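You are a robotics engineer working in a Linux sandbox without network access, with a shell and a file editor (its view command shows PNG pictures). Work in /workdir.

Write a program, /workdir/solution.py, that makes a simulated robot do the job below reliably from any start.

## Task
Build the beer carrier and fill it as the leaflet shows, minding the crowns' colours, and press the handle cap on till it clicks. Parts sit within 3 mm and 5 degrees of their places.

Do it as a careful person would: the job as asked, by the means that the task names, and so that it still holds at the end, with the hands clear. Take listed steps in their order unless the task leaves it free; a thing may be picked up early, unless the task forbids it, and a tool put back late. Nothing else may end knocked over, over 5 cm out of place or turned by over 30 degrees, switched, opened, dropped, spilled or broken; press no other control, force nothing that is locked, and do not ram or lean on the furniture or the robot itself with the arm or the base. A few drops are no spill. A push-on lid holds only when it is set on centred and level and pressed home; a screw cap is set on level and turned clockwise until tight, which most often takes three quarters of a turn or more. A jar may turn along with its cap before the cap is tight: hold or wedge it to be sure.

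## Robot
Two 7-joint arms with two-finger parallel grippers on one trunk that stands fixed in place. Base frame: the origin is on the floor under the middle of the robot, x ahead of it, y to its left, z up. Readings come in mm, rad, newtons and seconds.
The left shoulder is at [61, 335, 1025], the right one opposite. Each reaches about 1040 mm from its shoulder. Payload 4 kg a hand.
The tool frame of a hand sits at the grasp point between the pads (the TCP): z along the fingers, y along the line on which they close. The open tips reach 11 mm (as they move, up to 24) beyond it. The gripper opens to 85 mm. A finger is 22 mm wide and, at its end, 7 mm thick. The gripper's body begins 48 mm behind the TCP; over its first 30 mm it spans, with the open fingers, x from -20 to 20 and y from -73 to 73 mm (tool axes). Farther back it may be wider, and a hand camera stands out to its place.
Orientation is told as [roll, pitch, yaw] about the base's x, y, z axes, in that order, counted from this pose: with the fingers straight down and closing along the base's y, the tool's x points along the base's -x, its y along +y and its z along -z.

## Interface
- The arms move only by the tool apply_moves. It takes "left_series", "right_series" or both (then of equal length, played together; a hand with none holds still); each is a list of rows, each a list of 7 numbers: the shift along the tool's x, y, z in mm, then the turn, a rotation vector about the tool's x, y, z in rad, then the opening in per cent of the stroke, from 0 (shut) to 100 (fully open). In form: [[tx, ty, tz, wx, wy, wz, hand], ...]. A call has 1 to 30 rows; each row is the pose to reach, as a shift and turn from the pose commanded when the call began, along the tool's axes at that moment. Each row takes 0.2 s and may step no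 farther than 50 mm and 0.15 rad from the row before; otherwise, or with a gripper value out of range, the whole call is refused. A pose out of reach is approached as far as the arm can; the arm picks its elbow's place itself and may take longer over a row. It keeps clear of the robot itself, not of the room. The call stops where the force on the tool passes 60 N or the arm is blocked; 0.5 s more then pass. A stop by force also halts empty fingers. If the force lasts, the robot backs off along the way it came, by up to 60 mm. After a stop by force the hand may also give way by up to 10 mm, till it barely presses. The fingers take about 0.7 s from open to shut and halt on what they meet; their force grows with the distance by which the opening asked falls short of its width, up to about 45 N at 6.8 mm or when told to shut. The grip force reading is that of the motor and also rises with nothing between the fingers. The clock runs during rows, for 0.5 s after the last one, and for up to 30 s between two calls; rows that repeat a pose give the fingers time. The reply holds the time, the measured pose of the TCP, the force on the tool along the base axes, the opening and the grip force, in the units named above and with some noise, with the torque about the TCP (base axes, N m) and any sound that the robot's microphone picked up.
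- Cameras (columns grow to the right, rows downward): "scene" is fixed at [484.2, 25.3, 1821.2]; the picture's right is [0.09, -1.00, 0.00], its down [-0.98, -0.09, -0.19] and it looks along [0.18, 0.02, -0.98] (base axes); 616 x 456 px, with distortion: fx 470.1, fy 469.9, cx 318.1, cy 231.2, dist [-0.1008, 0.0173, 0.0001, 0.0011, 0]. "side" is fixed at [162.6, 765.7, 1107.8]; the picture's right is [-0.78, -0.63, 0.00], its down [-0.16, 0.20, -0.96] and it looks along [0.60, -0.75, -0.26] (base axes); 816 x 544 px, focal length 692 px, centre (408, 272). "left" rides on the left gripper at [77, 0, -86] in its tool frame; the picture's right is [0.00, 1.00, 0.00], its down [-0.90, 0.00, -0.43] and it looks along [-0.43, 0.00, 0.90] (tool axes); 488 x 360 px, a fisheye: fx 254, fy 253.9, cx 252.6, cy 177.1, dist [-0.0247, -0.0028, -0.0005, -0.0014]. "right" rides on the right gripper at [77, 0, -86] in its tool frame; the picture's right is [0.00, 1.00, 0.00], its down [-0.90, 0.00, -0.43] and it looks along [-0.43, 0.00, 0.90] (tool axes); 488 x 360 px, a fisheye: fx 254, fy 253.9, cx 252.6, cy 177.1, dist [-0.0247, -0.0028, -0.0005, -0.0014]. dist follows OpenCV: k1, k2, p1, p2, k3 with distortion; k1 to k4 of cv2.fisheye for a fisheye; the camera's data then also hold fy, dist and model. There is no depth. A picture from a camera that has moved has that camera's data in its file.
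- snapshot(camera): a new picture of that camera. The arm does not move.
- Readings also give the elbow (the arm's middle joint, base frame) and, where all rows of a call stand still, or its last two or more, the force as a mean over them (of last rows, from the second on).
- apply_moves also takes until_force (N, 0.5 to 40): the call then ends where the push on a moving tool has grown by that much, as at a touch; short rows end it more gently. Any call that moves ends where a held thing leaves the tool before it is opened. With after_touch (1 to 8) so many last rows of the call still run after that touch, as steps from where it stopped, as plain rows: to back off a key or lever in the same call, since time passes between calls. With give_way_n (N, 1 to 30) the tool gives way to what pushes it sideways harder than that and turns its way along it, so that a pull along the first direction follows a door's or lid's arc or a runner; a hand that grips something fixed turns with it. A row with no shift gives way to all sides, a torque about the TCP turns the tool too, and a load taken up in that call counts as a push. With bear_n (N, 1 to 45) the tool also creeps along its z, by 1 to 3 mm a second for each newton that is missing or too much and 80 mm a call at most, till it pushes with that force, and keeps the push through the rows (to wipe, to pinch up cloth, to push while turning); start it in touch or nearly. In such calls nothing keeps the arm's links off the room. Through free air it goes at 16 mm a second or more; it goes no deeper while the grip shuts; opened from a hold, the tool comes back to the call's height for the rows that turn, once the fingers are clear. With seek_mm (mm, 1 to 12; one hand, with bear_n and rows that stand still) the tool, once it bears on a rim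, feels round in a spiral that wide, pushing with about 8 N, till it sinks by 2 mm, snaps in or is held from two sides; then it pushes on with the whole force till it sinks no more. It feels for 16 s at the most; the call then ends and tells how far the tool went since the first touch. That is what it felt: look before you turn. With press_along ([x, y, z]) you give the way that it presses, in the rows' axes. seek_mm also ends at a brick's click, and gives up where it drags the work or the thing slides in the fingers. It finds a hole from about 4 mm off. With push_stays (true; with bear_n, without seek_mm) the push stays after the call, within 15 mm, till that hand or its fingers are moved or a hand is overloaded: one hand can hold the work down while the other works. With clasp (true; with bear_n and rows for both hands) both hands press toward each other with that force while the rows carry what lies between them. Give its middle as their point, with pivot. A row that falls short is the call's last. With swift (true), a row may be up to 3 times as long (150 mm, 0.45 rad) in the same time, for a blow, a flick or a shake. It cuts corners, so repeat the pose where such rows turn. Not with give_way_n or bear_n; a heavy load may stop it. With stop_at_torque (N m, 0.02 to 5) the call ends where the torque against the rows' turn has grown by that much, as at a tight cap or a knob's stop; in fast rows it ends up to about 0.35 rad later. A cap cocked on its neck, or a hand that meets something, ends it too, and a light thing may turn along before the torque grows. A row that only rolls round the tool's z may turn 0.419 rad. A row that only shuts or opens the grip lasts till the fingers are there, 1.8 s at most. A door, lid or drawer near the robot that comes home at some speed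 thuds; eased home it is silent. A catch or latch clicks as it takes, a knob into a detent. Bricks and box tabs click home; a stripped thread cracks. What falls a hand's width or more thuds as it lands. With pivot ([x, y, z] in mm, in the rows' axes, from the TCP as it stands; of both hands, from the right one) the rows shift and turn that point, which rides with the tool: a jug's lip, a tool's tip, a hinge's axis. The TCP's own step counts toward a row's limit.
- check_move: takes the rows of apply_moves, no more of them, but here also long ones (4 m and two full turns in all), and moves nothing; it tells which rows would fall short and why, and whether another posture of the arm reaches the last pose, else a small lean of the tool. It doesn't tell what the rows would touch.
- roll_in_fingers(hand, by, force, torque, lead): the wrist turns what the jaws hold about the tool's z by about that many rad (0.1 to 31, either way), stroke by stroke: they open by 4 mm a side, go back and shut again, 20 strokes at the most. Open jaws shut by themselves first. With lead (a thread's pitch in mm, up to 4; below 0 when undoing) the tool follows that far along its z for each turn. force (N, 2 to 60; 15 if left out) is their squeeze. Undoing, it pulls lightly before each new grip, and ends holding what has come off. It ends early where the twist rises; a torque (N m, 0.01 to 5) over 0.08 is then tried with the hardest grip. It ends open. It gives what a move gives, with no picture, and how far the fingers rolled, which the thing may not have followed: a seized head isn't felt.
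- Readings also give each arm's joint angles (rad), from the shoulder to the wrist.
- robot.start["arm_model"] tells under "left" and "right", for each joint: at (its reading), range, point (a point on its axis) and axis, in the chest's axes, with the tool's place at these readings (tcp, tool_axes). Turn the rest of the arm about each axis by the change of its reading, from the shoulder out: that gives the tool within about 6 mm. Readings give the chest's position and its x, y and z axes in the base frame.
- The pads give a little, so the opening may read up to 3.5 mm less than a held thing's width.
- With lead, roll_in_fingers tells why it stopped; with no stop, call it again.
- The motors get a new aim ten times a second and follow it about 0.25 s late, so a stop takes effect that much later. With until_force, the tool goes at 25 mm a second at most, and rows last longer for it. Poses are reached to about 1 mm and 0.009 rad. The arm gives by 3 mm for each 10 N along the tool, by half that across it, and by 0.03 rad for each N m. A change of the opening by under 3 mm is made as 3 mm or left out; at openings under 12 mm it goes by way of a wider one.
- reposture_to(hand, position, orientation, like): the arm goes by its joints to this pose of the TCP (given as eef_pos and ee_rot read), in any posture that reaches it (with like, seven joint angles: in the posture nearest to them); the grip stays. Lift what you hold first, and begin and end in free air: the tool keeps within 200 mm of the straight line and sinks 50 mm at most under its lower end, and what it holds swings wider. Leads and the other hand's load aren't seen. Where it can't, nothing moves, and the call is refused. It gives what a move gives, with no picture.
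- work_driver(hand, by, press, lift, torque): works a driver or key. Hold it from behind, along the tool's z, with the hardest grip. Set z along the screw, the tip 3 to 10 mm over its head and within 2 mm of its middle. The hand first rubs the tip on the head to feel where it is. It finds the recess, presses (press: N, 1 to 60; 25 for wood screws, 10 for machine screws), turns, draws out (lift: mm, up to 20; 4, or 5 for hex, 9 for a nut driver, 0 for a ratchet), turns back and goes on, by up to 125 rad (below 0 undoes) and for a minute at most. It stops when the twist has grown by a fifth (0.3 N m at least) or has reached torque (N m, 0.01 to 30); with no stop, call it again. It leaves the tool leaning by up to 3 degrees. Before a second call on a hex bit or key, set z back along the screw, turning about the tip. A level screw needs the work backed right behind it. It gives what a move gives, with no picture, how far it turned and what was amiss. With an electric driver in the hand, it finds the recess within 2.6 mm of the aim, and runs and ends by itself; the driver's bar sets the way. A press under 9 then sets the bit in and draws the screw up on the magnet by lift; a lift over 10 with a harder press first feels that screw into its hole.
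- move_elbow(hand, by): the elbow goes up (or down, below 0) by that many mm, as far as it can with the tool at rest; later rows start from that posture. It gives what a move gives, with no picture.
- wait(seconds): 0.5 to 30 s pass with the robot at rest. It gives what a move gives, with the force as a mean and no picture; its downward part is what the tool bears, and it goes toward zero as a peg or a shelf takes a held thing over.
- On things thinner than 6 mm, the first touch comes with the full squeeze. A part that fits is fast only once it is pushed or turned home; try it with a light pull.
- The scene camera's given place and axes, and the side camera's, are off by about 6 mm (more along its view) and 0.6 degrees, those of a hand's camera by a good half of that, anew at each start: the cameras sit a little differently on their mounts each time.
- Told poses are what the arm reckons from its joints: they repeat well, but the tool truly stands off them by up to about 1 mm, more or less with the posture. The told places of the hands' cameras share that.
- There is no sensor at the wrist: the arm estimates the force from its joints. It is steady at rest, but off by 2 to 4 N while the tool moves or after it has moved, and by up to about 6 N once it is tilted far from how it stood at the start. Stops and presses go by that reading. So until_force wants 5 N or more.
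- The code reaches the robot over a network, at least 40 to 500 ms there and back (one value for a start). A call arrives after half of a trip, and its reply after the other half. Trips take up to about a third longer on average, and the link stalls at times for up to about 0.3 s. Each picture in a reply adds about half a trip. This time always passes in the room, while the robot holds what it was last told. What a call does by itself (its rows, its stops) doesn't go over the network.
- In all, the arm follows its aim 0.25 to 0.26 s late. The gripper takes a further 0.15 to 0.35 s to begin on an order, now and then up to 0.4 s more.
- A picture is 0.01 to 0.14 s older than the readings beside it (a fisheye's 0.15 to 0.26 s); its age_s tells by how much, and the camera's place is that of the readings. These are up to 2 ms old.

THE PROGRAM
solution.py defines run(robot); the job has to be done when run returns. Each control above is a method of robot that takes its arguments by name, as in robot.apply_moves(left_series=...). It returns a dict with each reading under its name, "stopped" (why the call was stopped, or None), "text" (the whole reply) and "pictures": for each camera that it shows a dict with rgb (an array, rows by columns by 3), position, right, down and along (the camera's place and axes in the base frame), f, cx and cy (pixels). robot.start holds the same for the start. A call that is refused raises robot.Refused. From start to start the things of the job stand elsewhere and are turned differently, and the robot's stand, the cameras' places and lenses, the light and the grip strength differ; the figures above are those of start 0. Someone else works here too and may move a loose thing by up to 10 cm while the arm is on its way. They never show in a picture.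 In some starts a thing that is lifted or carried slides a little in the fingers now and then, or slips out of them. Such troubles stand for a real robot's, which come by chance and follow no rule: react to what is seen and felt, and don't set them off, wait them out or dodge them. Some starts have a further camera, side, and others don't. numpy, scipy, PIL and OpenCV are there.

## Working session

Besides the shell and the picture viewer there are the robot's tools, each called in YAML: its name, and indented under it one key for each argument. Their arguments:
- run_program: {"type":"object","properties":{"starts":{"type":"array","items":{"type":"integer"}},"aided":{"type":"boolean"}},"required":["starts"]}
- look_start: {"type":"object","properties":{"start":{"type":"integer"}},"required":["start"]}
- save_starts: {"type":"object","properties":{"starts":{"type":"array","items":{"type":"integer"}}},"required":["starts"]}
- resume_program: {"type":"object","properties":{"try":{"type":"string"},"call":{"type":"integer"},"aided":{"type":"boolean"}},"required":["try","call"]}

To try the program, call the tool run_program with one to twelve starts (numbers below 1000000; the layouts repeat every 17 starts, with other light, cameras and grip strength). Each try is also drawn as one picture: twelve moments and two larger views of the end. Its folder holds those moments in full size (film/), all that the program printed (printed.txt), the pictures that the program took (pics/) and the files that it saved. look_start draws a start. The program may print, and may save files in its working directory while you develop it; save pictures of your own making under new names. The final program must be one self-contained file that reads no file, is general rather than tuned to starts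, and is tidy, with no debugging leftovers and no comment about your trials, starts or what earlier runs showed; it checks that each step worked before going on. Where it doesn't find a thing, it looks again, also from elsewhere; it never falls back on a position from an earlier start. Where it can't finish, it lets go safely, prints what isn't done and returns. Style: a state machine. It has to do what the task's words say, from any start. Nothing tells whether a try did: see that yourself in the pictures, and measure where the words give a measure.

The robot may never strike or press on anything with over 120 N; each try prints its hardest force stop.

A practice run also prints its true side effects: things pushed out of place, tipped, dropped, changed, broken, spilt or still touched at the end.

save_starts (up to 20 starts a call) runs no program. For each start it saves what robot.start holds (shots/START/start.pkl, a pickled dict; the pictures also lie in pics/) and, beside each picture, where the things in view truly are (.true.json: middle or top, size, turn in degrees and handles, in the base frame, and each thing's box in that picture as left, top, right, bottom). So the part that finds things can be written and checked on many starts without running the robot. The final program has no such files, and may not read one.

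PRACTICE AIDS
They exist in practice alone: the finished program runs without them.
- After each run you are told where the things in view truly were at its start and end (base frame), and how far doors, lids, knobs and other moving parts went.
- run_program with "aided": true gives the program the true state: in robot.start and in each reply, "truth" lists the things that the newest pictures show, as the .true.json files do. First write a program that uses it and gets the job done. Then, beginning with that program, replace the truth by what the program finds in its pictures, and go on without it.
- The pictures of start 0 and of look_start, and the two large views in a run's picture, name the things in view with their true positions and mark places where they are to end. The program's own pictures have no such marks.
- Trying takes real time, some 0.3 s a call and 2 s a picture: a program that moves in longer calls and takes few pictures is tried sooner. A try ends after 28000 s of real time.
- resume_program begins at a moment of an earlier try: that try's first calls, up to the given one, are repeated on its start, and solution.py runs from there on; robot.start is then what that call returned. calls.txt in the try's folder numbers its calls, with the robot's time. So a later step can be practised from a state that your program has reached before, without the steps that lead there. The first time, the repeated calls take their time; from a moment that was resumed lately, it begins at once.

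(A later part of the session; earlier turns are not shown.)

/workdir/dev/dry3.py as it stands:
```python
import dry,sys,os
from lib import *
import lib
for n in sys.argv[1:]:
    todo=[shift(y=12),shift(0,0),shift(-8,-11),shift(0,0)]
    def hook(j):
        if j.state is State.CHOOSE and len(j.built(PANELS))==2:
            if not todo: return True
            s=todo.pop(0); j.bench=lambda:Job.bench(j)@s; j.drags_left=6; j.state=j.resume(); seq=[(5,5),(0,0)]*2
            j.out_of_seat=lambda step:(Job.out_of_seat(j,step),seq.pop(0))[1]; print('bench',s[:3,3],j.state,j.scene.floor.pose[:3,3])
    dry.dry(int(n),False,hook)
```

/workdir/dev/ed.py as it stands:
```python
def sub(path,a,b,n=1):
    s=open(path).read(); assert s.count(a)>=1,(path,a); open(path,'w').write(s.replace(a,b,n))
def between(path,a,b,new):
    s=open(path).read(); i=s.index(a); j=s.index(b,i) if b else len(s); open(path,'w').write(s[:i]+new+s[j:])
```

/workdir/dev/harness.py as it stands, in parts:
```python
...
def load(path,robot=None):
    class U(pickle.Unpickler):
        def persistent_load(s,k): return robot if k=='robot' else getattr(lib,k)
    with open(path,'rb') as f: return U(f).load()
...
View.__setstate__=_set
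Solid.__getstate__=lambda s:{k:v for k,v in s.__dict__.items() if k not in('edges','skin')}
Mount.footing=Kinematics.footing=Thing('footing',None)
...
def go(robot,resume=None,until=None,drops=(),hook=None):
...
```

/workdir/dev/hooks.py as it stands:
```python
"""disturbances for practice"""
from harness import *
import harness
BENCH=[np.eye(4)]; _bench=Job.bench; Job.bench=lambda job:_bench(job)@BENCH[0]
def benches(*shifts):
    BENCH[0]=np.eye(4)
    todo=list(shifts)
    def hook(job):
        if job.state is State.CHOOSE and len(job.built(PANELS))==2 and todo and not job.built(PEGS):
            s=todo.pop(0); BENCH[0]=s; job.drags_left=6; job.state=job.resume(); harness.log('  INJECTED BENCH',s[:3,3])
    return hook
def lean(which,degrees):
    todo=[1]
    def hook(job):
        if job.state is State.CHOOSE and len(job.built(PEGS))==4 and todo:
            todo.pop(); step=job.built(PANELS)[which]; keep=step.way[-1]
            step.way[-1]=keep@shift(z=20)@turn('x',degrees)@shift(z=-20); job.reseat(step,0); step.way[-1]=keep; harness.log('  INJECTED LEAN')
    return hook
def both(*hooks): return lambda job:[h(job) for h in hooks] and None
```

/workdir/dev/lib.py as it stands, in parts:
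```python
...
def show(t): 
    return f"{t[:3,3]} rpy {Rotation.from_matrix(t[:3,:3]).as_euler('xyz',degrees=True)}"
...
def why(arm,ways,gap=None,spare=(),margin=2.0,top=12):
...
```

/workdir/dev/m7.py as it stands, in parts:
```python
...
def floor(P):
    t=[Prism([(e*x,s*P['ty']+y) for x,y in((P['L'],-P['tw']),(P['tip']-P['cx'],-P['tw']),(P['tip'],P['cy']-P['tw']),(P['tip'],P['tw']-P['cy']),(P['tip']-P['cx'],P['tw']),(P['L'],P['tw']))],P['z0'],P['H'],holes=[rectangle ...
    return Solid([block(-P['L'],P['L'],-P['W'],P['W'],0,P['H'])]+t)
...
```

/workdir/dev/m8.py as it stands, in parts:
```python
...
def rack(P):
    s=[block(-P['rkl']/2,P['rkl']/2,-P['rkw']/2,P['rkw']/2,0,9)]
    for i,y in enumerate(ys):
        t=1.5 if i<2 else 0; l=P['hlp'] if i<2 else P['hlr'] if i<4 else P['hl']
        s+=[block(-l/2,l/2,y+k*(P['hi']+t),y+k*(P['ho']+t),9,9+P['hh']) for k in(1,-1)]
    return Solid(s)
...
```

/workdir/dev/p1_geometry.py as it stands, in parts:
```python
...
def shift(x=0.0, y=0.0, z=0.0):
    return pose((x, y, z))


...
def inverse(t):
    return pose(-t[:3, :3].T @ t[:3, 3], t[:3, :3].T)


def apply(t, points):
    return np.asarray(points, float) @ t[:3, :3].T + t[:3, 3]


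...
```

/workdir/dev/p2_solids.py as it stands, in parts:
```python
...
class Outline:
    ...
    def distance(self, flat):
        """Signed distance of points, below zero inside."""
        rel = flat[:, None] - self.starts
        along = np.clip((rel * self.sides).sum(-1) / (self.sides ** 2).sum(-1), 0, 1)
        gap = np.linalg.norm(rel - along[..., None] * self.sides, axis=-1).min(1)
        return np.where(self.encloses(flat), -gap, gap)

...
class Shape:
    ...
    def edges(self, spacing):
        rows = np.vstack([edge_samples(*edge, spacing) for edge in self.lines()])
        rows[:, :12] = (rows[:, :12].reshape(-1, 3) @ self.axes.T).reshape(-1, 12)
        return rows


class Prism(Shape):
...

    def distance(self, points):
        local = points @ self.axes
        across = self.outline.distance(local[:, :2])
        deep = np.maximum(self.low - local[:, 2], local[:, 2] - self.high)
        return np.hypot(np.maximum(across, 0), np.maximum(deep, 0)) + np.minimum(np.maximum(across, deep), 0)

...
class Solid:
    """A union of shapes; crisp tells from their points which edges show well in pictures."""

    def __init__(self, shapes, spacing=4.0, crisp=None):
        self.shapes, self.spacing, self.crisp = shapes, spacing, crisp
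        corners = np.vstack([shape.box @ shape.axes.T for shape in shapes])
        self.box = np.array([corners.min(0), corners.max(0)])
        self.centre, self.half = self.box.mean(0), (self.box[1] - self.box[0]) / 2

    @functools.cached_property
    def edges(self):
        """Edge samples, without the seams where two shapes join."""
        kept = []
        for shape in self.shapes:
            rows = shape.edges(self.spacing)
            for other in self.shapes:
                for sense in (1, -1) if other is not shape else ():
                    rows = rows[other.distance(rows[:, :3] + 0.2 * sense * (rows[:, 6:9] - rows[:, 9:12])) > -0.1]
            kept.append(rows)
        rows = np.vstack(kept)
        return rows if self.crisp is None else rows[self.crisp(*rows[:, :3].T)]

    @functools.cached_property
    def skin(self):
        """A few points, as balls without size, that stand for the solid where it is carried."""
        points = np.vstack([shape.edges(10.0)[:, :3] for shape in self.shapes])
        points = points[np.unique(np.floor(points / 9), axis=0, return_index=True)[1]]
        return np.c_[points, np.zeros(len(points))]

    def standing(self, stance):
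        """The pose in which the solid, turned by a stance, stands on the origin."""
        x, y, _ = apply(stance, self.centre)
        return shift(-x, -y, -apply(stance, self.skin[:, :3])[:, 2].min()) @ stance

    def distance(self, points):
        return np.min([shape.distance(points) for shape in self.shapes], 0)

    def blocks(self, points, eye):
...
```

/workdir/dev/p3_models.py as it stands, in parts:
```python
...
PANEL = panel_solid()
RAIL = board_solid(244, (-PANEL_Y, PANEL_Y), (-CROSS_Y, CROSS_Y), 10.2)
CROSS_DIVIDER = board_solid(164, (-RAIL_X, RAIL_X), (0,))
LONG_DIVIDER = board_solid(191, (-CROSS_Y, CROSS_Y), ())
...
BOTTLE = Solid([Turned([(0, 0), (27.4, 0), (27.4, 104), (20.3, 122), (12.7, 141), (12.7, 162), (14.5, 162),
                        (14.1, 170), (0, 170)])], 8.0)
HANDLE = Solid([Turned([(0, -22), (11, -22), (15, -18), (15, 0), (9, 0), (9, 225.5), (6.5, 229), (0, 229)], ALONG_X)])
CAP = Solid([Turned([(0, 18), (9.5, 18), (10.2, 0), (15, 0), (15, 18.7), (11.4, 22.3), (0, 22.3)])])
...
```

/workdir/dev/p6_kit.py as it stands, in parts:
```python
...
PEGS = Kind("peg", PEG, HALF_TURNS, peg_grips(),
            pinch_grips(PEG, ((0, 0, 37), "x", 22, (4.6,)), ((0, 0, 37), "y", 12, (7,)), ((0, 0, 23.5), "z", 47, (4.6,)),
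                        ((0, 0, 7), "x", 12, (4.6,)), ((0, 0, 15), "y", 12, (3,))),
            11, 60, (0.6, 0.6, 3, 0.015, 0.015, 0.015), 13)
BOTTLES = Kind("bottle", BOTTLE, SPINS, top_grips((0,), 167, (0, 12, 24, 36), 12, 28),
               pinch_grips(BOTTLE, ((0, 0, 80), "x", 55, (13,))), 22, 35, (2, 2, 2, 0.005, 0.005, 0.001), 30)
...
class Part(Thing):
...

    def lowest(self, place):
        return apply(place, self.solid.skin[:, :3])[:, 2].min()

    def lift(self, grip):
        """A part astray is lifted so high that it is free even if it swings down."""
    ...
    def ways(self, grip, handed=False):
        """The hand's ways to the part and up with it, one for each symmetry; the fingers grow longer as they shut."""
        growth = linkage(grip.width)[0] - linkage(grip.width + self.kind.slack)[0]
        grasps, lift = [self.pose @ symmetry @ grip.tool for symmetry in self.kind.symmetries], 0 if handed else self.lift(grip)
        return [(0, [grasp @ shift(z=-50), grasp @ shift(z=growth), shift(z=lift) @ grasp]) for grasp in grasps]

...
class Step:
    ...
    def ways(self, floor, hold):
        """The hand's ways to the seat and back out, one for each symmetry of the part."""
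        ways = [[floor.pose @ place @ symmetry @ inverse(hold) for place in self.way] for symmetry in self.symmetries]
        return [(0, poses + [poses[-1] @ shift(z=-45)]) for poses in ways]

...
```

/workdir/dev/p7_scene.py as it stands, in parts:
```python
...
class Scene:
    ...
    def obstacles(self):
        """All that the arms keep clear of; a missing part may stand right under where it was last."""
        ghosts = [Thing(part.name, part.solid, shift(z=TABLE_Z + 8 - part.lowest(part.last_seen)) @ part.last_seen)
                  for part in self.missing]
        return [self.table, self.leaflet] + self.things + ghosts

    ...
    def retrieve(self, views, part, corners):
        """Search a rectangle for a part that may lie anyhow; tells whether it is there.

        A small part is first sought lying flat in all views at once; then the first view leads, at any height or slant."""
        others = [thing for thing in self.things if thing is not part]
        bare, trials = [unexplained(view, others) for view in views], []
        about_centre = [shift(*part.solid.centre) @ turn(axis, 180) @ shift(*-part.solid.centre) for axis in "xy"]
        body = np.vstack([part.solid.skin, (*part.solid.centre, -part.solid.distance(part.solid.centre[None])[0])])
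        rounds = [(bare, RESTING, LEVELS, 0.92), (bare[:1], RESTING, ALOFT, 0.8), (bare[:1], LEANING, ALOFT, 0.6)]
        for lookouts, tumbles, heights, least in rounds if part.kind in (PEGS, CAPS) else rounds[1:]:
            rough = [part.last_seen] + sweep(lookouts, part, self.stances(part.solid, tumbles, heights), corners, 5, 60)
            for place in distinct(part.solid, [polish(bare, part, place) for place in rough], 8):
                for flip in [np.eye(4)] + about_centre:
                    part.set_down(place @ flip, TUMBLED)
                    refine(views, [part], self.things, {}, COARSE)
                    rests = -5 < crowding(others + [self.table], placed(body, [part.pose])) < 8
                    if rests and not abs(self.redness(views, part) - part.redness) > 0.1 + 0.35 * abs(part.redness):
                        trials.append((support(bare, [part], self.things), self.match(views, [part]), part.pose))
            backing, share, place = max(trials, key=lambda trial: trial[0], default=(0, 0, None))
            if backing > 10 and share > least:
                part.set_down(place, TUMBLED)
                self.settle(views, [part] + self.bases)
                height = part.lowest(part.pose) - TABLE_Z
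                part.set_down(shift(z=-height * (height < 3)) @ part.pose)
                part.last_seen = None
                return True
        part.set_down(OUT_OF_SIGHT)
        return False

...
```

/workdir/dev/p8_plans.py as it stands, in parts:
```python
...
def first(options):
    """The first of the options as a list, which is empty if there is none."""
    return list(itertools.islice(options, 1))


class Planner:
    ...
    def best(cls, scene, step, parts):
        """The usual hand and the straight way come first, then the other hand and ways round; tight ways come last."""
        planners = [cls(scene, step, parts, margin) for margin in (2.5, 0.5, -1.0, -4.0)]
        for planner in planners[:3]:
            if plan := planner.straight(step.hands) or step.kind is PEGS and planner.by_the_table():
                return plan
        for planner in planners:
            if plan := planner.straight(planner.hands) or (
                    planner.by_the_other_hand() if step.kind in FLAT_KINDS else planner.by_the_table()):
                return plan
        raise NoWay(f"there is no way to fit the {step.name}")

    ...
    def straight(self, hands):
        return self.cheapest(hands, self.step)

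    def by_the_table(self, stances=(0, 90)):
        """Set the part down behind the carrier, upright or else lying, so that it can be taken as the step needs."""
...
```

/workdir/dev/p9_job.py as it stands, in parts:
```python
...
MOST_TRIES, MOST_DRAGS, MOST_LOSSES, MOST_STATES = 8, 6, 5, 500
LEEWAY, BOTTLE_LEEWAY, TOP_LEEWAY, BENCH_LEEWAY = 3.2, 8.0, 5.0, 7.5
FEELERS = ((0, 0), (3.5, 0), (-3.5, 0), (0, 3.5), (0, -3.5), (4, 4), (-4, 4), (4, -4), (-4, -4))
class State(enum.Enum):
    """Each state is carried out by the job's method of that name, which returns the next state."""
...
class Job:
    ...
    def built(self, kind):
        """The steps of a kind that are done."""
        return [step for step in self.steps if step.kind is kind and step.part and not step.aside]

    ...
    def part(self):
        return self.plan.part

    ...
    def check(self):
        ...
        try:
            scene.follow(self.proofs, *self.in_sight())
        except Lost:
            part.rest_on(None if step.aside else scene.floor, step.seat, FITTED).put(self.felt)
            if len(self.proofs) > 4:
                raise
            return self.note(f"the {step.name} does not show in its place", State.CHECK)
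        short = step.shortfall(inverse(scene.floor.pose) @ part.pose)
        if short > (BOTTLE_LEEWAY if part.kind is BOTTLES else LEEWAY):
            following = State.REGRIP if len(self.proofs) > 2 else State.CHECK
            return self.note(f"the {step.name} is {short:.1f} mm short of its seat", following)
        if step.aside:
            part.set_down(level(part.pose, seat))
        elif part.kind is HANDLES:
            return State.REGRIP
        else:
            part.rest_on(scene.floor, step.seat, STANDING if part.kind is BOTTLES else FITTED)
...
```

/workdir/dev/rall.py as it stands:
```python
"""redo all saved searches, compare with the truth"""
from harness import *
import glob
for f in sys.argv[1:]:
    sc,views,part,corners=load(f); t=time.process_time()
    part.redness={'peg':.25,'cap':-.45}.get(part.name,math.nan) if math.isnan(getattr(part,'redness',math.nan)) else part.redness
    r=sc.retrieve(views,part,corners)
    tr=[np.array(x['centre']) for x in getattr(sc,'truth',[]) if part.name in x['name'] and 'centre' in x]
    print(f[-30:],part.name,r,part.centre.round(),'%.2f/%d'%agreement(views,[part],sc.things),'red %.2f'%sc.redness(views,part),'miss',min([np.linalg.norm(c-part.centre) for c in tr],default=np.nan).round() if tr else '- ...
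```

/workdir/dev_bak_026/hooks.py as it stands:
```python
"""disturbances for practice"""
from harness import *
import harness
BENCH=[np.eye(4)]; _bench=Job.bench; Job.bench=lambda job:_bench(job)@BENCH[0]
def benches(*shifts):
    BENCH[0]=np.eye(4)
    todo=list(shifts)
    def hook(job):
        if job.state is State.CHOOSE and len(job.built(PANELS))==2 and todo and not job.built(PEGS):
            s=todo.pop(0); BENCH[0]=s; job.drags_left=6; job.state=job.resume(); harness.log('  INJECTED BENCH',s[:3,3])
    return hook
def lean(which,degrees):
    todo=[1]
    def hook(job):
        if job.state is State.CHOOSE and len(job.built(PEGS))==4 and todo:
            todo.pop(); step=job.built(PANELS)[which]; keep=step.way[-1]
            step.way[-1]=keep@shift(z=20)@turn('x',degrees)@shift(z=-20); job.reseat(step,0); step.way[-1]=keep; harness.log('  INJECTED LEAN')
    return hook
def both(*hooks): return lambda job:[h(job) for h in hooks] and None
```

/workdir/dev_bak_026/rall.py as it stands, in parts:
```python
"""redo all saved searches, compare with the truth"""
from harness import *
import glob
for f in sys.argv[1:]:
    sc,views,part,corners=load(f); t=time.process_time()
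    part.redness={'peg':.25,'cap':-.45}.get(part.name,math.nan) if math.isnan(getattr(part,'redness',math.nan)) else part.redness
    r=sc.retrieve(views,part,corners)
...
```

View /workdir/v/a.png

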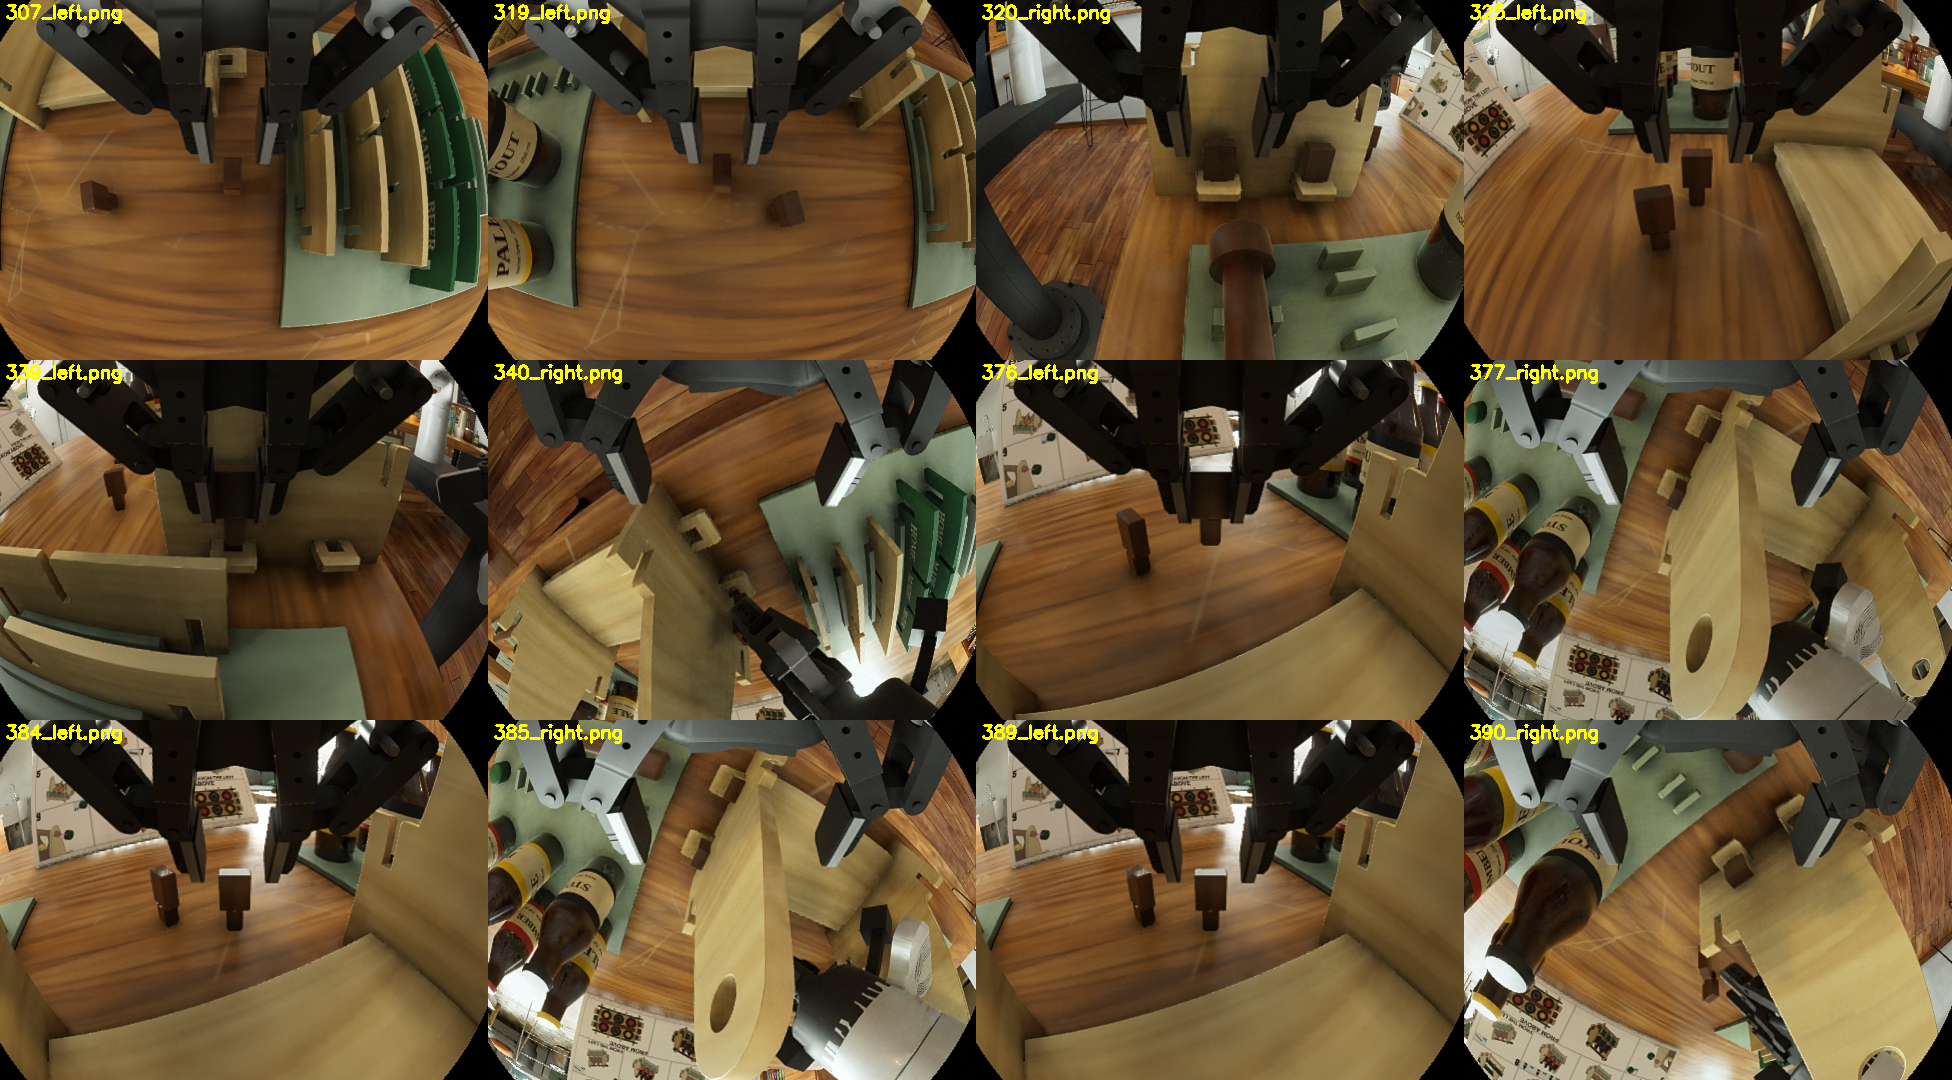

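run_program:
  starts: [130]
  aided: true

```text
start 130: the program ran to its end; ended at 763 s after 361 calls; force stops 0; side effects: none; picture: runs/028_start130/film.png
truly, at the start (base frame, mm): carrier floor middle [677.0, 29.0, 752.0], turned -80.0 degrees; end panel middle [725.0, 445.0, 872.0], turned -2.0 degrees; end panel middle [723.0, 403.0, 872.0], turned -2.0 degrees; side rail middle [722.0, 361.0, 779.0], turned -2.0 degrees; side rail middle [721.0, 322.0, 779.0], turned -2.0 degrees; long divider middle [719.0, 283.0, 779.0], turned -2.0 degrees; cross divider middle [718.0, 244.0, 779.0], turned -2.0 degrees; cross divider middle [717.0, 205.0, 779.0], turned -2.0 degrees; locking peg middle [632.0, -170.0, 772.0], turned -90.0 degrees; locking peg middle [632.0, -222.0, 772.0], turned -90.0 degrees; locking peg middle [632.0, -274.0, 772.0], turned -90.0 degrees; locking peg middle [632.0, -326.0, 772.0], turned -90.0 degrees; stout beer bottle middle [720.0, -185.0, 834.0], turned -140.0 degrees; pale beer bottle middle [720.0, -275.0, 834.0], turned -115.0 degrees; amber beer bottle middle [720.0, -365.0, 834.0], turned -90.0 degrees; pale beer bottle middle [808.0, -185.0, 834.0], turned -65.0 degrees
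truly, at the end (base frame, mm): carrier floor middle [597.0, 25.0, 752.0], turned -90.0 degrees; end panel middle [597.0, -77.0, 863.0], turned 0.0 degrees; end panel middle [597.0, 127.0, 863.0], turned 0.0 degrees; side rail middle [722.0, 361.0, 779.0], turned -2.0 degrees; side rail middle [721.0, 322.0, 779.0], turned -2.0 degrees; long divider middle [719.0, 283.0, 779.0], turned -2.0 degrees; cross divider middle [718.0, 244.0, 779.0], turned -2.0 degrees; cross divider middle [717.0, 205.0, 779.0], turned -2.0 degrees; locking peg middle [633.0, -88.0, 768.0], turned -91.0 degrees; locking peg middle [737.0, -9.0, 764.0], turned -90.0 degrees; locking peg middle [561.0, -88.0, 768.0], turned -90.0 degrees; locking peg middle [762.0, 37.0, 764.0], turned -75.0 degrees; stout beer bottle middle [720.0, -185.0, 834.0], turned -140.0 degrees; pale beer bottle middle [720.0, -275.0, 834.0], turned -115.0 degrees; amber beer bottle middle [720.0, -365.0, 834.0], turned -90.0 degrees; pale beer bottle middle [808.0, -185.0, 834.0], turned -65.0 degrees
check: the far left peg, set on the table is 3.7 mm short of its seat
check: the far left peg, set on the table is 3.7 mm short of its seat
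check: the far left peg, set on the table is 4.3 mm short of its seat
check: the far left peg, set on the table is 4.2 mm short of its seat
check: the far left peg, set on the table is 4.2 mm short of its seat
check: the far left peg, set on the table is 4.1 mm short of its seat
check: the far left peg, set on the table is 4.4 mm short of its seat
check: the far left peg, set on the table is 4.4 mm short of its seat
Not done: far left peg, near left peg, far side rail, near side rail, right cross divider, left cross divider, long divider, yellow bottle of the far row, black bottle of the far row, red bottle of the far row, red bottle of the near row, black bottle of the near row, yellow bottle of the near row, handle, handle cap
done 6 of 21
```

```bash
cd /workdir; cp dev/solution_027.py.txt solution.py; grep -E "mounts" runs/028_start130/log.txt | cut -c1-300; grep -E "^==|PRINT|plan |placed|  err|FIT|short" runs/028_start130/log.txt | cut -c1-230 | sed -n '/near right peg/,$p' | head -70
```

```text
  mounts [-0.6 2.6 -8.1 | -0.5 -0.0 -0.2][-0.5 -2.  -0.9] [6.7 1.9 -2.1 | -0.1 -0.1 -0.4][ 0.5  2.1 -0.4] floor [596.    23.6  740.27] rpy [ 0.01  0.03 -0.1 ]
  plan near right peg right part 9 grip [0] margin 2.5 cost 1.9
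== fetch @231 t515 near right peg
  FIT 0235_29 mat moved [0.2 -0.0 -0.2 | 0.1 0.0 -0.2] 0.94/349 ; peg moved [-0.2 0.3 -0.0 | -0.3 0.1 -0.2] 0.85/40 cpu 0.5
  err peg [ 0.9 -0.9 -0.2]
== carry @238 t532 near right peg
== align @243 t543 near right peg
  FIT 0250_30 floor moved [0.1 0.6 -0.1 | 0.1 0.0 -0.1] 0.97/140 0.91/265 ; peg moved [0.0 0.6 -1.3 | -0.6 1.1 0.1] 0.92/24 0.43/7 cpu 0.8
  err floor [ 0.4 -0.4 -0.4] ; peg [ 0.8  0.3 -0.2]
== lower @252 t560 near right peg
  short [0.22 0.1  0.31]
== release @253 t563 near right peg
== check @255 t568 near right peg
  FIT 0258_31 floor moved [-0.0 0.9 -0.3 | 0.0 -0.0 -0.2] 0.90/108 0.88/251 ; peg moved [-0.4 -0.1 0.6 | 0.5 -0.6 0.5] 0.78/36 1.00/31 cpu 1.5
  err floor [ 0.4 -0.3 -0.1] ; peg [ 0.6  0.5 -1.5]
  placed near right peg [-0.1 -1.1 0.9 | 0.5 -0.6 0.6] floor [596.57  25.27 740.11] rpy [0.03 0.   0.06]
== choose @258 t569 
  plan far left peg, set on the table left part 8 grip [4] margin 2.5 cost 1.4
== fetch @258 t569 far left peg, set on the table
  FIT 0265_32 peg moved [-0.0 -0.5 -0.1 | -0.0 0.0 -0.3] 0.88/42 cpu 0.1
  err peg [ 1.2 -0.7  0.4]
== carry @268 t596 far left peg, set on the table
== align @270 t600 far left peg, set on the table
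== lower @270 t600 far left peg, set on the table
  short [ 0.15 -0.02  3.64]
== release @272 t606 far left peg, set on the table
== check @274 t609 far left peg, set on the table
  FIT 0277_33 peg moved [0.5 0.8 3.7 | -0.2 0.1 -0.5] 0.93/42 0.82/22 cpu 0.3
  err peg [ 0.9 -0.2  0.6]
PRINT check: the far left peg, set on the table is 3.7 mm short of its seat
  placed far left peg, set on the table [0.4 0.8 3.7 | -0.2 0.1 -0.5] floor [596.57  25.27 740.11] rpy [0.03 0.   0.06]
== check @277 t611 far left peg, set on the table
  FIT 0285_34 peg moved [0.5 0.8 3.7 | -0.2 0.1 -0.8] 0.93/42 0.82/22 0.93/42 0.00/0 cpu 0.5
  err peg [ 0.9 -0.2  0.6]
PRINT check: the far left peg, set on the table is 3.7 mm short of its seat
  placed far left peg, set on the table [0.4 0.8 3.7 | -0.2 0.1 -0.8] floor [596.57  25.27 740.11] rpy [0.03 0.   0.06]
== regrip @285 t626 far left peg, set on the table
== back_out @290 t639 far left peg, set on the table
== carry @291 t642 far left peg, set on the table
== align @292 t643 far left peg, set on the table
  FIT 0298_35 peg moved [-2.0 -0.2 -0.5 | -0.0 1.4 -0.0] 0.93/28 0.97/40 cpu 0.1
  err peg [ 0.5  0.3 -1. ]
== lower @299 t654 far left peg, set on the table
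  short [0.17 0.01 4.36]
== release @301 t660 far left peg, set on the table
== check @303 t663 far left peg, set on the table
  FIT 0306_36 peg moved [-0.1 -1.4 4.2 | -0.1 0.1 0.7] 1.00/52 0.96/46 cpu 0.2
  err peg [1.5 1.  0. ]
PRINT check: the far left peg, set on the table is 4.3 mm short of its seat
  placed far left peg, set on the table [-0.2 -1.5 4.2 | -0.1 0.1 0.7] floor [596.57  25.27 740.11] rpy [0.03 0.   0.06]
== check @306 t665 far left peg, set on the table
  FIT 0310_37 peg moved [0.0 -1.5 4.2 | -0.1 0.1 1.6] 1.00/52 0.96/46 1.00/52 0.97/30 cpu 0.5
  err peg [1.4 1.1 0.1]
PRINT check: the far left peg, set on the table is 4.2 mm short of its seat
  placed far left peg, set on the table [-0.0 -1.6 4.2 | -0.1 0.1 1.6] floor [596.57  25.27 740.11] rpy [0.03 0.   0.06]
== regrip @310 t670 far left peg, set on the table
== back_out @313 t677 far left peg, set on the table
== carry @314 t679 far left peg, set on the table
== align @315 t680 far left peg, set on the table
  FIT 0321_38 peg moved [-0.8 -0.3 -0.0 | 0.2 1.6 0.0] 1.00/27 0.00/0 cpu 0.1
  err peg [ 0.7  1.7 -0.8]
== lower @322 t691 far left peg, set on the table
  short [0.83 0.21 4.32]
== release @324 t696 far left peg, set on the table
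== check @326 t700 far left peg, set on the table
  FIT 0329_39 peg moved [-0.1 -0.7 4.1 | 0.1 -0.2 -0.5] 1.00/52 0.00/0 cpu 0.2
  err peg [1.5 1.3 0.1]
PRINT check: the far left peg, set on the table is 4.2 mm short of its seat
  placed far left peg, set on the table [-0.0 -0.7 4.1 | 0.1 -0.2 -0.5] floor [596.57  25.27 740.11] rpy [0.03 0.   0.06]
== check @329 t701 far left peg, set on the table
  FIT 0334_40 peg moved [0.0 -0.9 4.1 | 0.1 -0.2 0.1] 1.00/52 0.00/0 1.00/52 0.97/36 cpu 0.4
```

```bash
cd /workdir/dev; cat > an130.py <<'E'
from harness import *
for n in 'PEG CAP BOTTLE HANDLE PANEL RAIL CROSS_DIVIDER LONG_DIVIDER'.split():
    s=getattr(lib,n); print(n,len(s.skin),s.skin[:,:3].min(0)-s.box[0],s.box[1]-s.skin[:,:3].max(0))
job=load('/workdir/runs/028_start130/ck/0258.pkl'); sc=job.scene
step=next(s for s in job.steps if s.part is None); part=step.source.part; arm=job.rig.left
print(step.name,show(part.pose),'rack',show(sc.rack.pose),'floor',show(sc.floor.pose))
for i,g in enumerate(part.grips):
    print(i,'pick',why(arm,part.ways(g),g.width+11,[part],-4))
    print('   open',why(arm,step.ways(sc.floor,inverse(g.tool)),g.width+11,[part],-4))
    print('   shut',why(arm,step.ways(sc.floor,inverse(g.tool)),g.width,[part],-4))
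E
OMP_NUM_THREADS=1 python an130.py; grep -E "plan .*peg" ../runs/026_start113/log.txt ../runs/024_start1*/log.txt | grep -i "left" | cut -c1-140 | grep -v "hole"
```

```text
PEG 32 [0.   0.   3.83] [0. 0. 0.]
CAP 48 [1.83 1.83 0.  ] [1.83 1.83 3.6 ]
BOTTLE 380 [0. 0. 0.] [0. 0. 8.]
HANDLE 186 [0.   0.14 0.14] [3.5  0.   0.14]
PANEL 214 [0. 0. 0.] [0.   0.   0.23]
RAIL 156 [0. 0. 0.] [0. 0. 0.]
CROSS_DIVIDER 112 [0. 0. 0.] [0. 0. 0.]
LONG_DIVIDER 124 [0. 0. 0.] [0. 0. 0.]
far left peg [744.81 145.22 740.2 ] rpy [ 0.01  0.03 -0.02] rack [719.69 324.83 739.8 ] rpy [-0.02 -0.01 -1.96] floor [596.57  25.27 740.11] rpy [0.03 0.   0.06]
0 pick 0:OK 2 cross divider | 1:span
   open 0:OK 4 end panel | 1:hand-end panel -20.2
   shut 0:OK 2 floor | 1:hand-end panel -20.2
1 pick 0:hand-long divider -7.0 | 1:span
   open 0:OK -1 long divider | 1:hand-end panel -11.3
   shut 0:OK -1 long divider | 1:hand-end panel -11.3
2 pick 0:hand-long divider -16.6 | 1:span
   open 0:hand-long divider -14.3 | 1:span
   shut 0:hand-long divider -14.3 | 1:span
3 pick 0:span | 1:span
   open 0:hand-end panel -36.0 | 1:hand-end panel -36.0
   shut 0:hand-end panel -36.0 | 1:hand-end panel -36.0
4 pick 0:OK 10 end panel | 1:span
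   open 0:hand-end panel -41.5 | 1:hand-end panel -19.5
   shut 0:hand-end panel -41.5 | 1:hand-end panel -19.5
5 pick 0:hand-end panel -25.4 | 1:span
   open 0:hand-end panel -35.4 | 1:span
   shut 0:hand-end panel -35.4 | 1:span
6 pick 0:hand-end panel -33.9 | 1:span
   open 0:hand-end panel -27.3 | 1:span
   shut 0:hand-end panel -27.3 | 1:span
../runs/026_start113/log.txt:  plan far left peg, set on the table left part 8 grip [4] margin 2.5 cost 1.6
../runs/026_start113/log.txt:  plan far left peg left part 8 grip [0] margin 2.5 cost 2.8
../runs/026_start113/log.txt:  plan near left peg left part 10 grip [0] margin 2.5 cost 1.8
../runs/024_start101/log.txt:  plan far left peg left part 8 grip [0] margin 2.5 cost 2.8
../runs/024_start101/log.txt:  plan near left peg left part 10 grip [0] margin 2.5 cost 1.8
../runs/024_start107/log.txt:  plan far left peg left part 8 grip [0] margin 2.5 cost 2.2
../runs/024_start107/log.txt:  plan near left peg left part 10 grip [0] margin 2.5 cost 1.8
../runs/024_start111/log.txt:  plan far left peg left part 8 grip [0] margin 2.5 cost 2.3
../runs/024_start111/log.txt:  plan near left peg left part 10 grip [0] margin 2.5 cost 1.8
../runs/024_start115/log.txt:  plan far left peg left part 8 grip [0] margin 2.5 cost 2.6
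../runs/024_start115/log.txt:  plan near left peg left part 10 grip [0] margin 2.5 cost 1.8
../runs/024_start116/log.txt:  plan far left peg left part 8 grip [0] margin 2.5 cost 2.9
../runs/024_start116/log.txt:  plan near left peg left part 10 grip [0] margin 2.5 cost 1.8
../runs/024_start117/log.txt:  plan far left peg left part 8 grip [0] margin 0.5 cost 3.6
../runs/024_start117/log.txt:  plan near left peg left part 10 grip [0] margin 2.5 cost 1.8
../runs/024_start118/log.txt:  plan far left peg left part 8 grip [0] margin 2.5 cost 2.4
../runs/024_start118/log.txt:  plan near left peg left part 10 grip [0] margin 2.5 cost 1.8
../runs/024_start119/log.txt:  plan far left peg left part 8 grip [0] margin 2.5 cost 2.5
../runs/024_start119/log.txt:  plan near left peg left part 10 grip [0] margin 2.5 cost 1.8
```

```bash
cd /workdir/dev; python - <<'E'
from ed import *
between('p2_solids.py','    @functools.cached_property\n    def skin','    def distance(self, points):\n        return np.min(','''    @functools.cached_property
    def wire(self):
        """Points along all edges, the outermost first."""
        points = np.vstack([shape.edges(10.0)[:, :3] for shape in self.shapes])
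        return points[np.argsort(-np.linalg.norm(points - self.centre, axis=1), kind="stable")]

    @functools.cached_property
    def skin(self):
        """A few points, as balls without size, that stand for the solid where it is carried."""
        points = self.wire[np.unique(np.floor(self.wire / 9), axis=0, return_index=True)[1]]
        return np.c_[points, np.zeros(len(points))]

    def lowest(self, place):
        return apply(place, self.wire)[:, 2].min()

    def standing(self, stance):
        """The pose in which the solid, turned by a stance, stands on the origin."""
        x, y, _ = apply(stance, self.centre)
        return shift(-x, -y, -self.lowest(stance)) @ stance

''')
sub('p6_kit.py','''    def lowest(self, place):
        return apply(place, self.solid.skin[:, :3])[:, 2].min()

''','')
sub('p7_scene.py','part.lowest(part.last_seen)','part.solid.lowest(part.last_seen)')
sub('p7_scene.py','part.lowest(part.pose)','part.solid.lowest(part.pose)')
between('p8_plans.py','        planners = [cls(','        for planner in planners:\n','''        roomy, fair, tight, tightest = planners = [cls(scene, step, parts, margin) for margin in (2.5, 0.5, -1.0, -4.0)]
        if plan := (roomy.straight(step.hands) or fair.straight(step.hands)
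                    or step.kind is PEGS and (roomy.by_the_table() or fair.by_the_table()) or tight.straight(step.hands)):
            return plan
''')
sub('p8_plans.py','roomy, fair, tight, tightest = planners','roomy, fair, tight, _ = planners')
sub('p9_job.py','LEEWAY, BOTTLE_LEEWAY, TOP','LEEWAY, STANDING_LEEWAY, TOP')
sub('p9_job.py','(BOTTLE_LEEWAY if part.kind is BOTTLES else LEEWAY)','(STANDING_LEEWAY if part.kind is BOTTLES or step.aside else LEEWAY)')
sub('harness.py',"not in('edges','skin')","not in('edges','skin','wire')")
E
grep -n "lowest\|BOTTLE_LEEWAY" *.py | grep -v "^an\|^t[0-9]" | cut -c1-140; sed -n 20,36p p8_plans.py; OMP_NUM_THREADS=1 python an130.py | head -9
sed -i 's/part\.lowest(/part.solid.lowest(/; s/p\.lowest(/p.solid.lowest(/' dry2.py dry.py dry3.py fake.py
(OMP_NUM_THREADS=1 python dry.py q 11 10 15 3 > /tmp/d1.txt 2>&1 &); OMP_NUM_THREADS=1 python dry.py q 12 16 8 4 > /tmp/d2.txt 2>&1; sleep 20; cat /tmp/d1.txt /tmp/d2.txt | cut -c1-150 | grep -v "^handle cap"
```

```text
p2_solids.py:185:    def lowest(self, place):
p2_solids.py:191:        return shift(-x, -y, -self.lowest(stance)) @ stance
p7_scene.py:54:        ghosts = [Thing(part.name, part.solid, shift(z=TABLE_Z + 8 - part.solid.lowest(part.last_seen)) @ part.last_seen)
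p7_scene.py:179:                height = part.solid.lowest(part.pose) - TABLE_Z
        self.arms, self.picked = scene.rig.arms, {}

    @classmethod
    def best(cls, scene, step, parts):
        """The usual hand and the straight way come first, then the other hand and ways round; tight ways come last."""
        roomy, fair, tight, _ = planners = [cls(scene, step, parts, margin) for margin in (2.5, 0.5, -1.0, -4.0)]
        if plan := (roomy.straight(step.hands) or fair.straight(step.hands)
                    or step.kind is PEGS and (roomy.by_the_table() or fair.by_the_table()) or tight.straight(step.hands)):
            return plan
        for planner in planners:
            if plan := planner.straight(planner.hands) or (
                    planner.by_the_other_hand() if step.kind in FLAT_KINDS else planner.by_the_table()):
                return plan
        raise NoWay(f"there is no way to fit the {step.name}")

    @property
    def hands(self):
PEG 32 [0. 0. 0.] [0. 0. 0.]
CAP 48 [0.72 0.29 0.  ] [0.   0.14 0.  ]
BOTTLE 380 [0. 0. 0.] [0. 0. 0.]
HANDLE 186 [0.   0.14 0.14] [0.   0.   0.14]
PANEL 214 [0. 0. 0.] [0. 0. 0.]
RAIL 156 [0. 0. 0.] [0. 0. 0.]
CROSS_DIVIDER 112 [0. 0. 0.] [0. 0. 0.]
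LONG_DIVIDER 124 [0. 0. 0.] [0. 0. 0.]
far left peg [744.81 145.22 740.2 ] rpy [ 0.01  0.03 -0.02] rack [719.69 324.83 739.8 ] rpy [-0.02 -0.01 -1.96] floor [596.57  25.27 740.11] rpy [0.03 0.   0.06]
start 11 done 21 of 21 transit 816s cpu 88s calls 547
start 10 done 21 of 21 transit 844s cpu 82s calls 546
start 15 done 21 of 21 transit 791s cpu 83s calls 536
start 3 done 21 of 21 transit 805s cpu 74s calls 537
start 12 done 21 of 21 transit 823s cpu 76s calls 539
start 16 done 21 of 21 transit 808s cpu 86s calls 536
start 8 done 21 of 21 transit 808s cpu 84s calls 539
start 4 done 21 of 21 transit 833s cpu 73s calls 539
```

```bash
cd /workdir; cat > solution.py <<'E'
import sys,os; sys.path.insert(0,'/workdir/dev')
import harness
from hooks import *
def run(robot):
    harness.go(robot,until=lambda job:len(job.built(PEGS))==4 or job.state is State.GIVE_UP,
               drops={132:[('far left peg',1,0.5)],133:[('near right peg',1,0.4)],134:[('peg for the near left',1,0.6)]})
E
ls runs/*/fit/R*.pkl | wc -l; cd dev; (OMP_NUM_THREADS=1 nohup python rall.py $(ls ../runs/*/fit/R*.pkl) > /tmp/rall.txt 2>&1 &)
```

```text
19
```

run_program:
  starts: [130,132,133,134]
  aided: true

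```text
start 130: the program ran to its end; ended at 690 s after 315 calls; force stops 0; side effects: none; picture: runs/029_start130/film.png
truly, at the start (base frame, mm): carrier floor middle [677.0, 29.0, 752.0], turned -80.0 degrees; end panel middle [725.0, 445.0, 872.0], turned -2.0 degrees; end panel middle [723.0, 403.0, 872.0], turned -2.0 degrees; side rail middle [722.0, 361.0, 779.0], turned -2.0 degrees; side rail middle [721.0, 322.0, 779.0], turned -2.0 degrees; long divider middle [719.0, 283.0, 779.0], turned -2.0 degrees; cross divider middle [718.0, 244.0, 779.0], turned -2.0 degrees; cross divider middle [717.0, 205.0, 779.0], turned -2.0 degrees; locking peg middle [632.0, -170.0, 772.0], turned -90.0 degrees; locking peg middle [632.0, -222.0, 772.0], turned -90.0 degrees; locking peg middle [632.0, -274.0, 772.0], turned -90.0 degrees; locking peg middle [632.0, -326.0, 772.0], turned -90.0 degrees; stout beer bottle middle [720.0, -185.0, 834.0], turned -140.0 degrees; pale beer bottle middle [720.0, -275.0, 834.0], turned -115.0 degrees; amber beer bottle middle [720.0, -365.0, 834.0], turned -90.0 degrees; pale beer bottle middle [808.0, -185.0, 834.0], turned -65.0 degrees
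truly, at the end (base frame, mm): carrier floor middle [597.0, 24.0, 752.0], turned -90.0 degrees; end panel middle [598.0, 126.0, 863.0], turned 0.0 degrees; end panel middle [597.0, -78.0, 863.0], turned 0.0 degrees; side rail middle [722.0, 361.0, 779.0], turned -2.0 degrees; side rail middle [721.0, 322.0, 779.0], turned -2.0 degrees; long divider middle [719.0, 283.0, 779.0], turned -2.0 degrees; cross divider middle [718.0, 244.0, 779.0], turned -2.0 degrees; cross divider middle [717.0, 205.0, 779.0], turned -2.0 degrees; locking peg middle [632.0, -89.0, 768.0], turned -90.0 degrees; locking peg middle [633.0, 137.0, 768.0], turned -89.0 degrees; locking peg middle [561.0, -89.0, 768.0], turned -90.0 degrees; locking peg middle [562.0, 137.0, 768.0], turned -90.0 degrees; stout beer bottle middle [720.0, -185.0, 834.0], turned -140.0 degrees; pale beer bottle middle [720.0, -275.0, 834.0], turned -115.0 degrees; amber beer bottle middle [720.0, -365.0, 834.0], turned -90.0 degrees; pale beer bottle middle [808.0, -185.0, 834.0], turned -65.0 degrees
done 8 of 21

start 132: the program ran to its end; ended at 1945 s after 822 calls; force stops 0; side effects: none; picture: runs/029_start132/film.png
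truly, at the start (base frame, mm): carrier floor middle [678.0, 24.0, 752.0], turned -95.0 degrees; end panel middle [729.0, 444.0, 872.0], turned 2.0 degrees; end panel middle [730.0, 402.0, 872.0], turned 2.0 degrees; side rail middle [732.0, 360.0, 779.0], turned 2.0 degrees; side rail middle [733.0, 321.0, 779.0], turned 2.0 degrees; long divider middle [735.0, 282.0, 779.0], turned 2.0 degrees; cross divider middle [736.0, 243.0, 779.0], turned 2.0 degrees; cross divider middle [738.0, 204.0, 779.0], turned 2.0 degrees; locking peg middle [639.0, -167.0, 772.0], turned -92.0 degrees; locking peg middle [637.0, -219.0, 772.0], turned -92.0 degrees; locking peg middle [636.0, -271.0, 772.0], turned -92.0 degrees; locking peg middle [634.0, -323.0, 772.0], turned -92.0 degrees; stout beer bottle middle [727.0, -186.0, 834.0], turned -142.0 degrees; pale beer bottle middle [723.0, -275.0, 834.0], turned -117.0 degrees; amber beer bottle middle [720.0, -365.0, 834.0], turned -92.0 degrees; pale beer bottle middle [815.0, -189.0, 834.0], turned -67.0 degrees
truly, at the end (base frame, mm): carrier floor middle [605.0, 25.0, 752.0], turned -90.0 degrees; end panel middle [606.0, -77.0, 863.0], turned 0.0 degrees; end panel middle [605.0, 127.0, 864.0], turned 0.0 degrees; side rail middle [539.0, 25.0, 810.0], turned -90.0 degrees; side rail middle [673.0, 25.0, 810.0], turned -90.0 degrees; long divider middle [606.0, 26.0, 810.0], turned -90.0 degrees; cross divider middle [606.0, -7.0, 810.0], turned 0.0 degrees; cross divider middle [606.0, 59.0, 810.0], turned 0.0 degrees; locking peg middle [570.0, -88.0, 768.0], turned -88.0 degrees; locking peg middle [688.0, 156.0, 746.0], turned 93.0 degrees; locking peg middle [642.0, -88.0, 768.0], turned -89.0 degrees;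 locking peg middle [569.0, 138.0, 768.0], turned -90.0 degrees; stout beer bottle middle [639.0, 26.0, 849.0], turned -101.0 degrees; pale beer bottle middle [640.0, 91.0, 849.0], turned -54.0 degrees; amber beer bottle middle [640.0, -41.0, 849.0], turned -52.0 degrees; pale beer bottle middle [573.0, -42.0, 849.0], turned -102.0 degrees
carry: the peg slipped out of the left hand
fetch: the peg is not where it was
retrieve: the peg is not in sight
retrieve: the peg is not in sight
retrieve: the peg is not in sight
retrieve: the peg is not in sight
retrieve: the peg is not in sight
retrieve: the peg is not in sight
retrieve: the peg is not in sight
done 20 of 20

start 133: the program ran to its end; ended at 634 s after 313 calls; force stops 0; side effects: none; picture: runs/029_start133/film.png
truly, at the start (base frame, mm): carrier floor middle [648.0, 17.0, 752.0], turned -86.0 degrees; end panel middle [706.0, 444.0, 872.0], turned -1.0 degrees; end panel middle [705.0, 402.0, 872.0], turned -1.0 degrees; side rail middle [704.0, 360.0, 779.0], turned -1.0 degrees; side rail middle [703.0, 321.0, 779.0], turned -1.0 degrees; long divider middle [702.0, 282.0, 779.0], turned -1.0 degrees; cross divider middle [701.0, 243.0, 779.0], turned -1.0 degrees; cross divider middle [700.0, 204.0, 779.0], turned -1.0 degrees; locking peg middle [638.0, -174.0, 772.0], turned -90.0 degrees; locking peg middle [638.0, -226.0, 772.0], turned -90.0 degrees; locking peg middle [638.0, -278.0, 772.0], turned -90.0 degrees; locking peg middle [638.0, -330.0, 772.0], turned -90.0 degrees; stout beer bottle middle [726.0, -189.0, 834.0], turned -140.0 degrees; pale beer bottle middle [726.0, -279.0, 834.0], turned -115.0 degrees; amber beer bottle middle [726.0, -369.0,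 834.0], turned -90.0 degrees; pale beer bottle middle [814.0, -189.0, 834.0], turned -65.0 degrees
truly, at the end (base frame, mm): carrier floor middle [604.0, 22.0, 752.0], turned -90.0 degrees; end panel middle [604.0, 124.0, 863.0], turned 0.0 degrees; end panel middle [604.0, -79.0, 863.0], turned 0.0 degrees; side rail middle [704.0, 360.0, 779.0], turned -1.0 degrees; side rail middle [703.0, 321.0, 779.0], turned -1.0 degrees; long divider middle [702.0, 282.0, 779.0], turned -1.0 degrees; cross divider middle [701.0, 243.0, 779.0], turned -1.0 degrees; cross divider middle [700.0, 204.0, 779.0], turned -1.0 degrees; locking peg middle [569.0, -91.0, 768.0], turned -90.0 degrees; locking peg middle [640.0, 136.0, 768.0], turned -90.0 degrees; locking peg middle [641.0, -91.0, 768.0], turned -90.0 degrees; locking peg middle [568.0, 135.0, 768.0], turned -88.0 degrees; stout beer bottle middle [726.0, -189.0, 834.0], turned -140.0 degrees; pale beer bottle middle [726.0, -279.0, 834.0], turned -115.0 degrees; amber beer bottle middle [726.0, -369.0, 834.0], turned -90.0 degrees; pale beer bottle middle [814.0, -189.0, 834.0], turned -65.0 degrees
done 8 of 21

start 134: the program ran to its end; ended at 917 s after 429 calls; force stops 0; side effects: none; picture: runs/029_start134/film.png
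truly, at the start (base frame, mm): carrier floor middle [680.0, 21.0, 752.0], turned -94.0 degrees; end panel middle [674.0, 437.0, 872.0], turned 2.0 degrees; end panel middle [676.0, 395.0, 872.0], turned 2.0 degrees; side rail middle [677.0, 353.0, 779.0], turned 2.0 degrees; side rail middle [678.0, 314.0, 779.0], turned 2.0 degrees; long divider middle [679.0, 275.0, 779.0], turned 2.0 degrees; cross divider middle [680.0, 236.0, 779.0], turned 2.0 degrees; cross divider middle [682.0, 197.0, 779.0], turned 2.0 degrees; locking peg middle [649.0, -166.0, 772.0], turned -93.0 degrees; locking peg middle [646.0, -218.0, 772.0], turned -93.0 degrees; locking peg middle [643.0, -270.0, 772.0], turned -93.0 degrees; locking peg middle [640.0, -321.0, 772.0], turned -93.0 degrees; stout beer bottle middle [736.0, -186.0, 834.0], turned -143.0 degrees; pale beer bottle middle [731.0, -276.0, 834.0], turned -118.0 degrees; amber beer bottle middle [726.0, -365.0, 834.0], turned -93.0 degrees; pale beer bottle middle [824.0, -191.0, 834.0], turned -68.0 degrees
truly, at the end (base frame, mm): carrier floor middle [616.0, 21.0, 752.0], turned -90.0 degrees; end panel middle [616.0, -81.0, 863.0], turned 0.0 degrees; end panel middle [616.0, 123.0, 863.0], turned 0.0 degrees; side rail middle [677.0, 353.0, 779.0], turned 2.0 degrees; side rail middle [678.0, 314.0, 779.0], turned 2.0 degrees; long divider middle [679.0, 275.0, 779.0], turned 2.0 degrees; cross divider middle [680.0, 236.0, 779.0], turned 2.0 degrees; cross divider middle [682.0, 197.0, 779.0], turned 2.0 degrees; locking peg middle [579.0, 134.0, 768.0], turned -89.0 degrees; locking peg middle [652.0, 134.0, 768.0], turned -89.0 degrees; locking peg middle [652.0, -92.0, 768.0], turned -90.0 degrees;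 locking peg middle [580.0, -92.0, 768.0], turned -91.0 degrees; stout beer bottle middle [736.0, -186.0, 834.0], turned -143.0 degrees; pale beer bottle middle [731.0, -276.0, 834.0], turned -118.0 degrees; amber beer bottle middle [726.0, -365.0, 834.0], turned -93.0 degrees; pale beer bottle middle [824.0, -191.0, 834.0], turned -68.0 degrees
carry: the peg slipped out of the right hand
done 8 of 21
```

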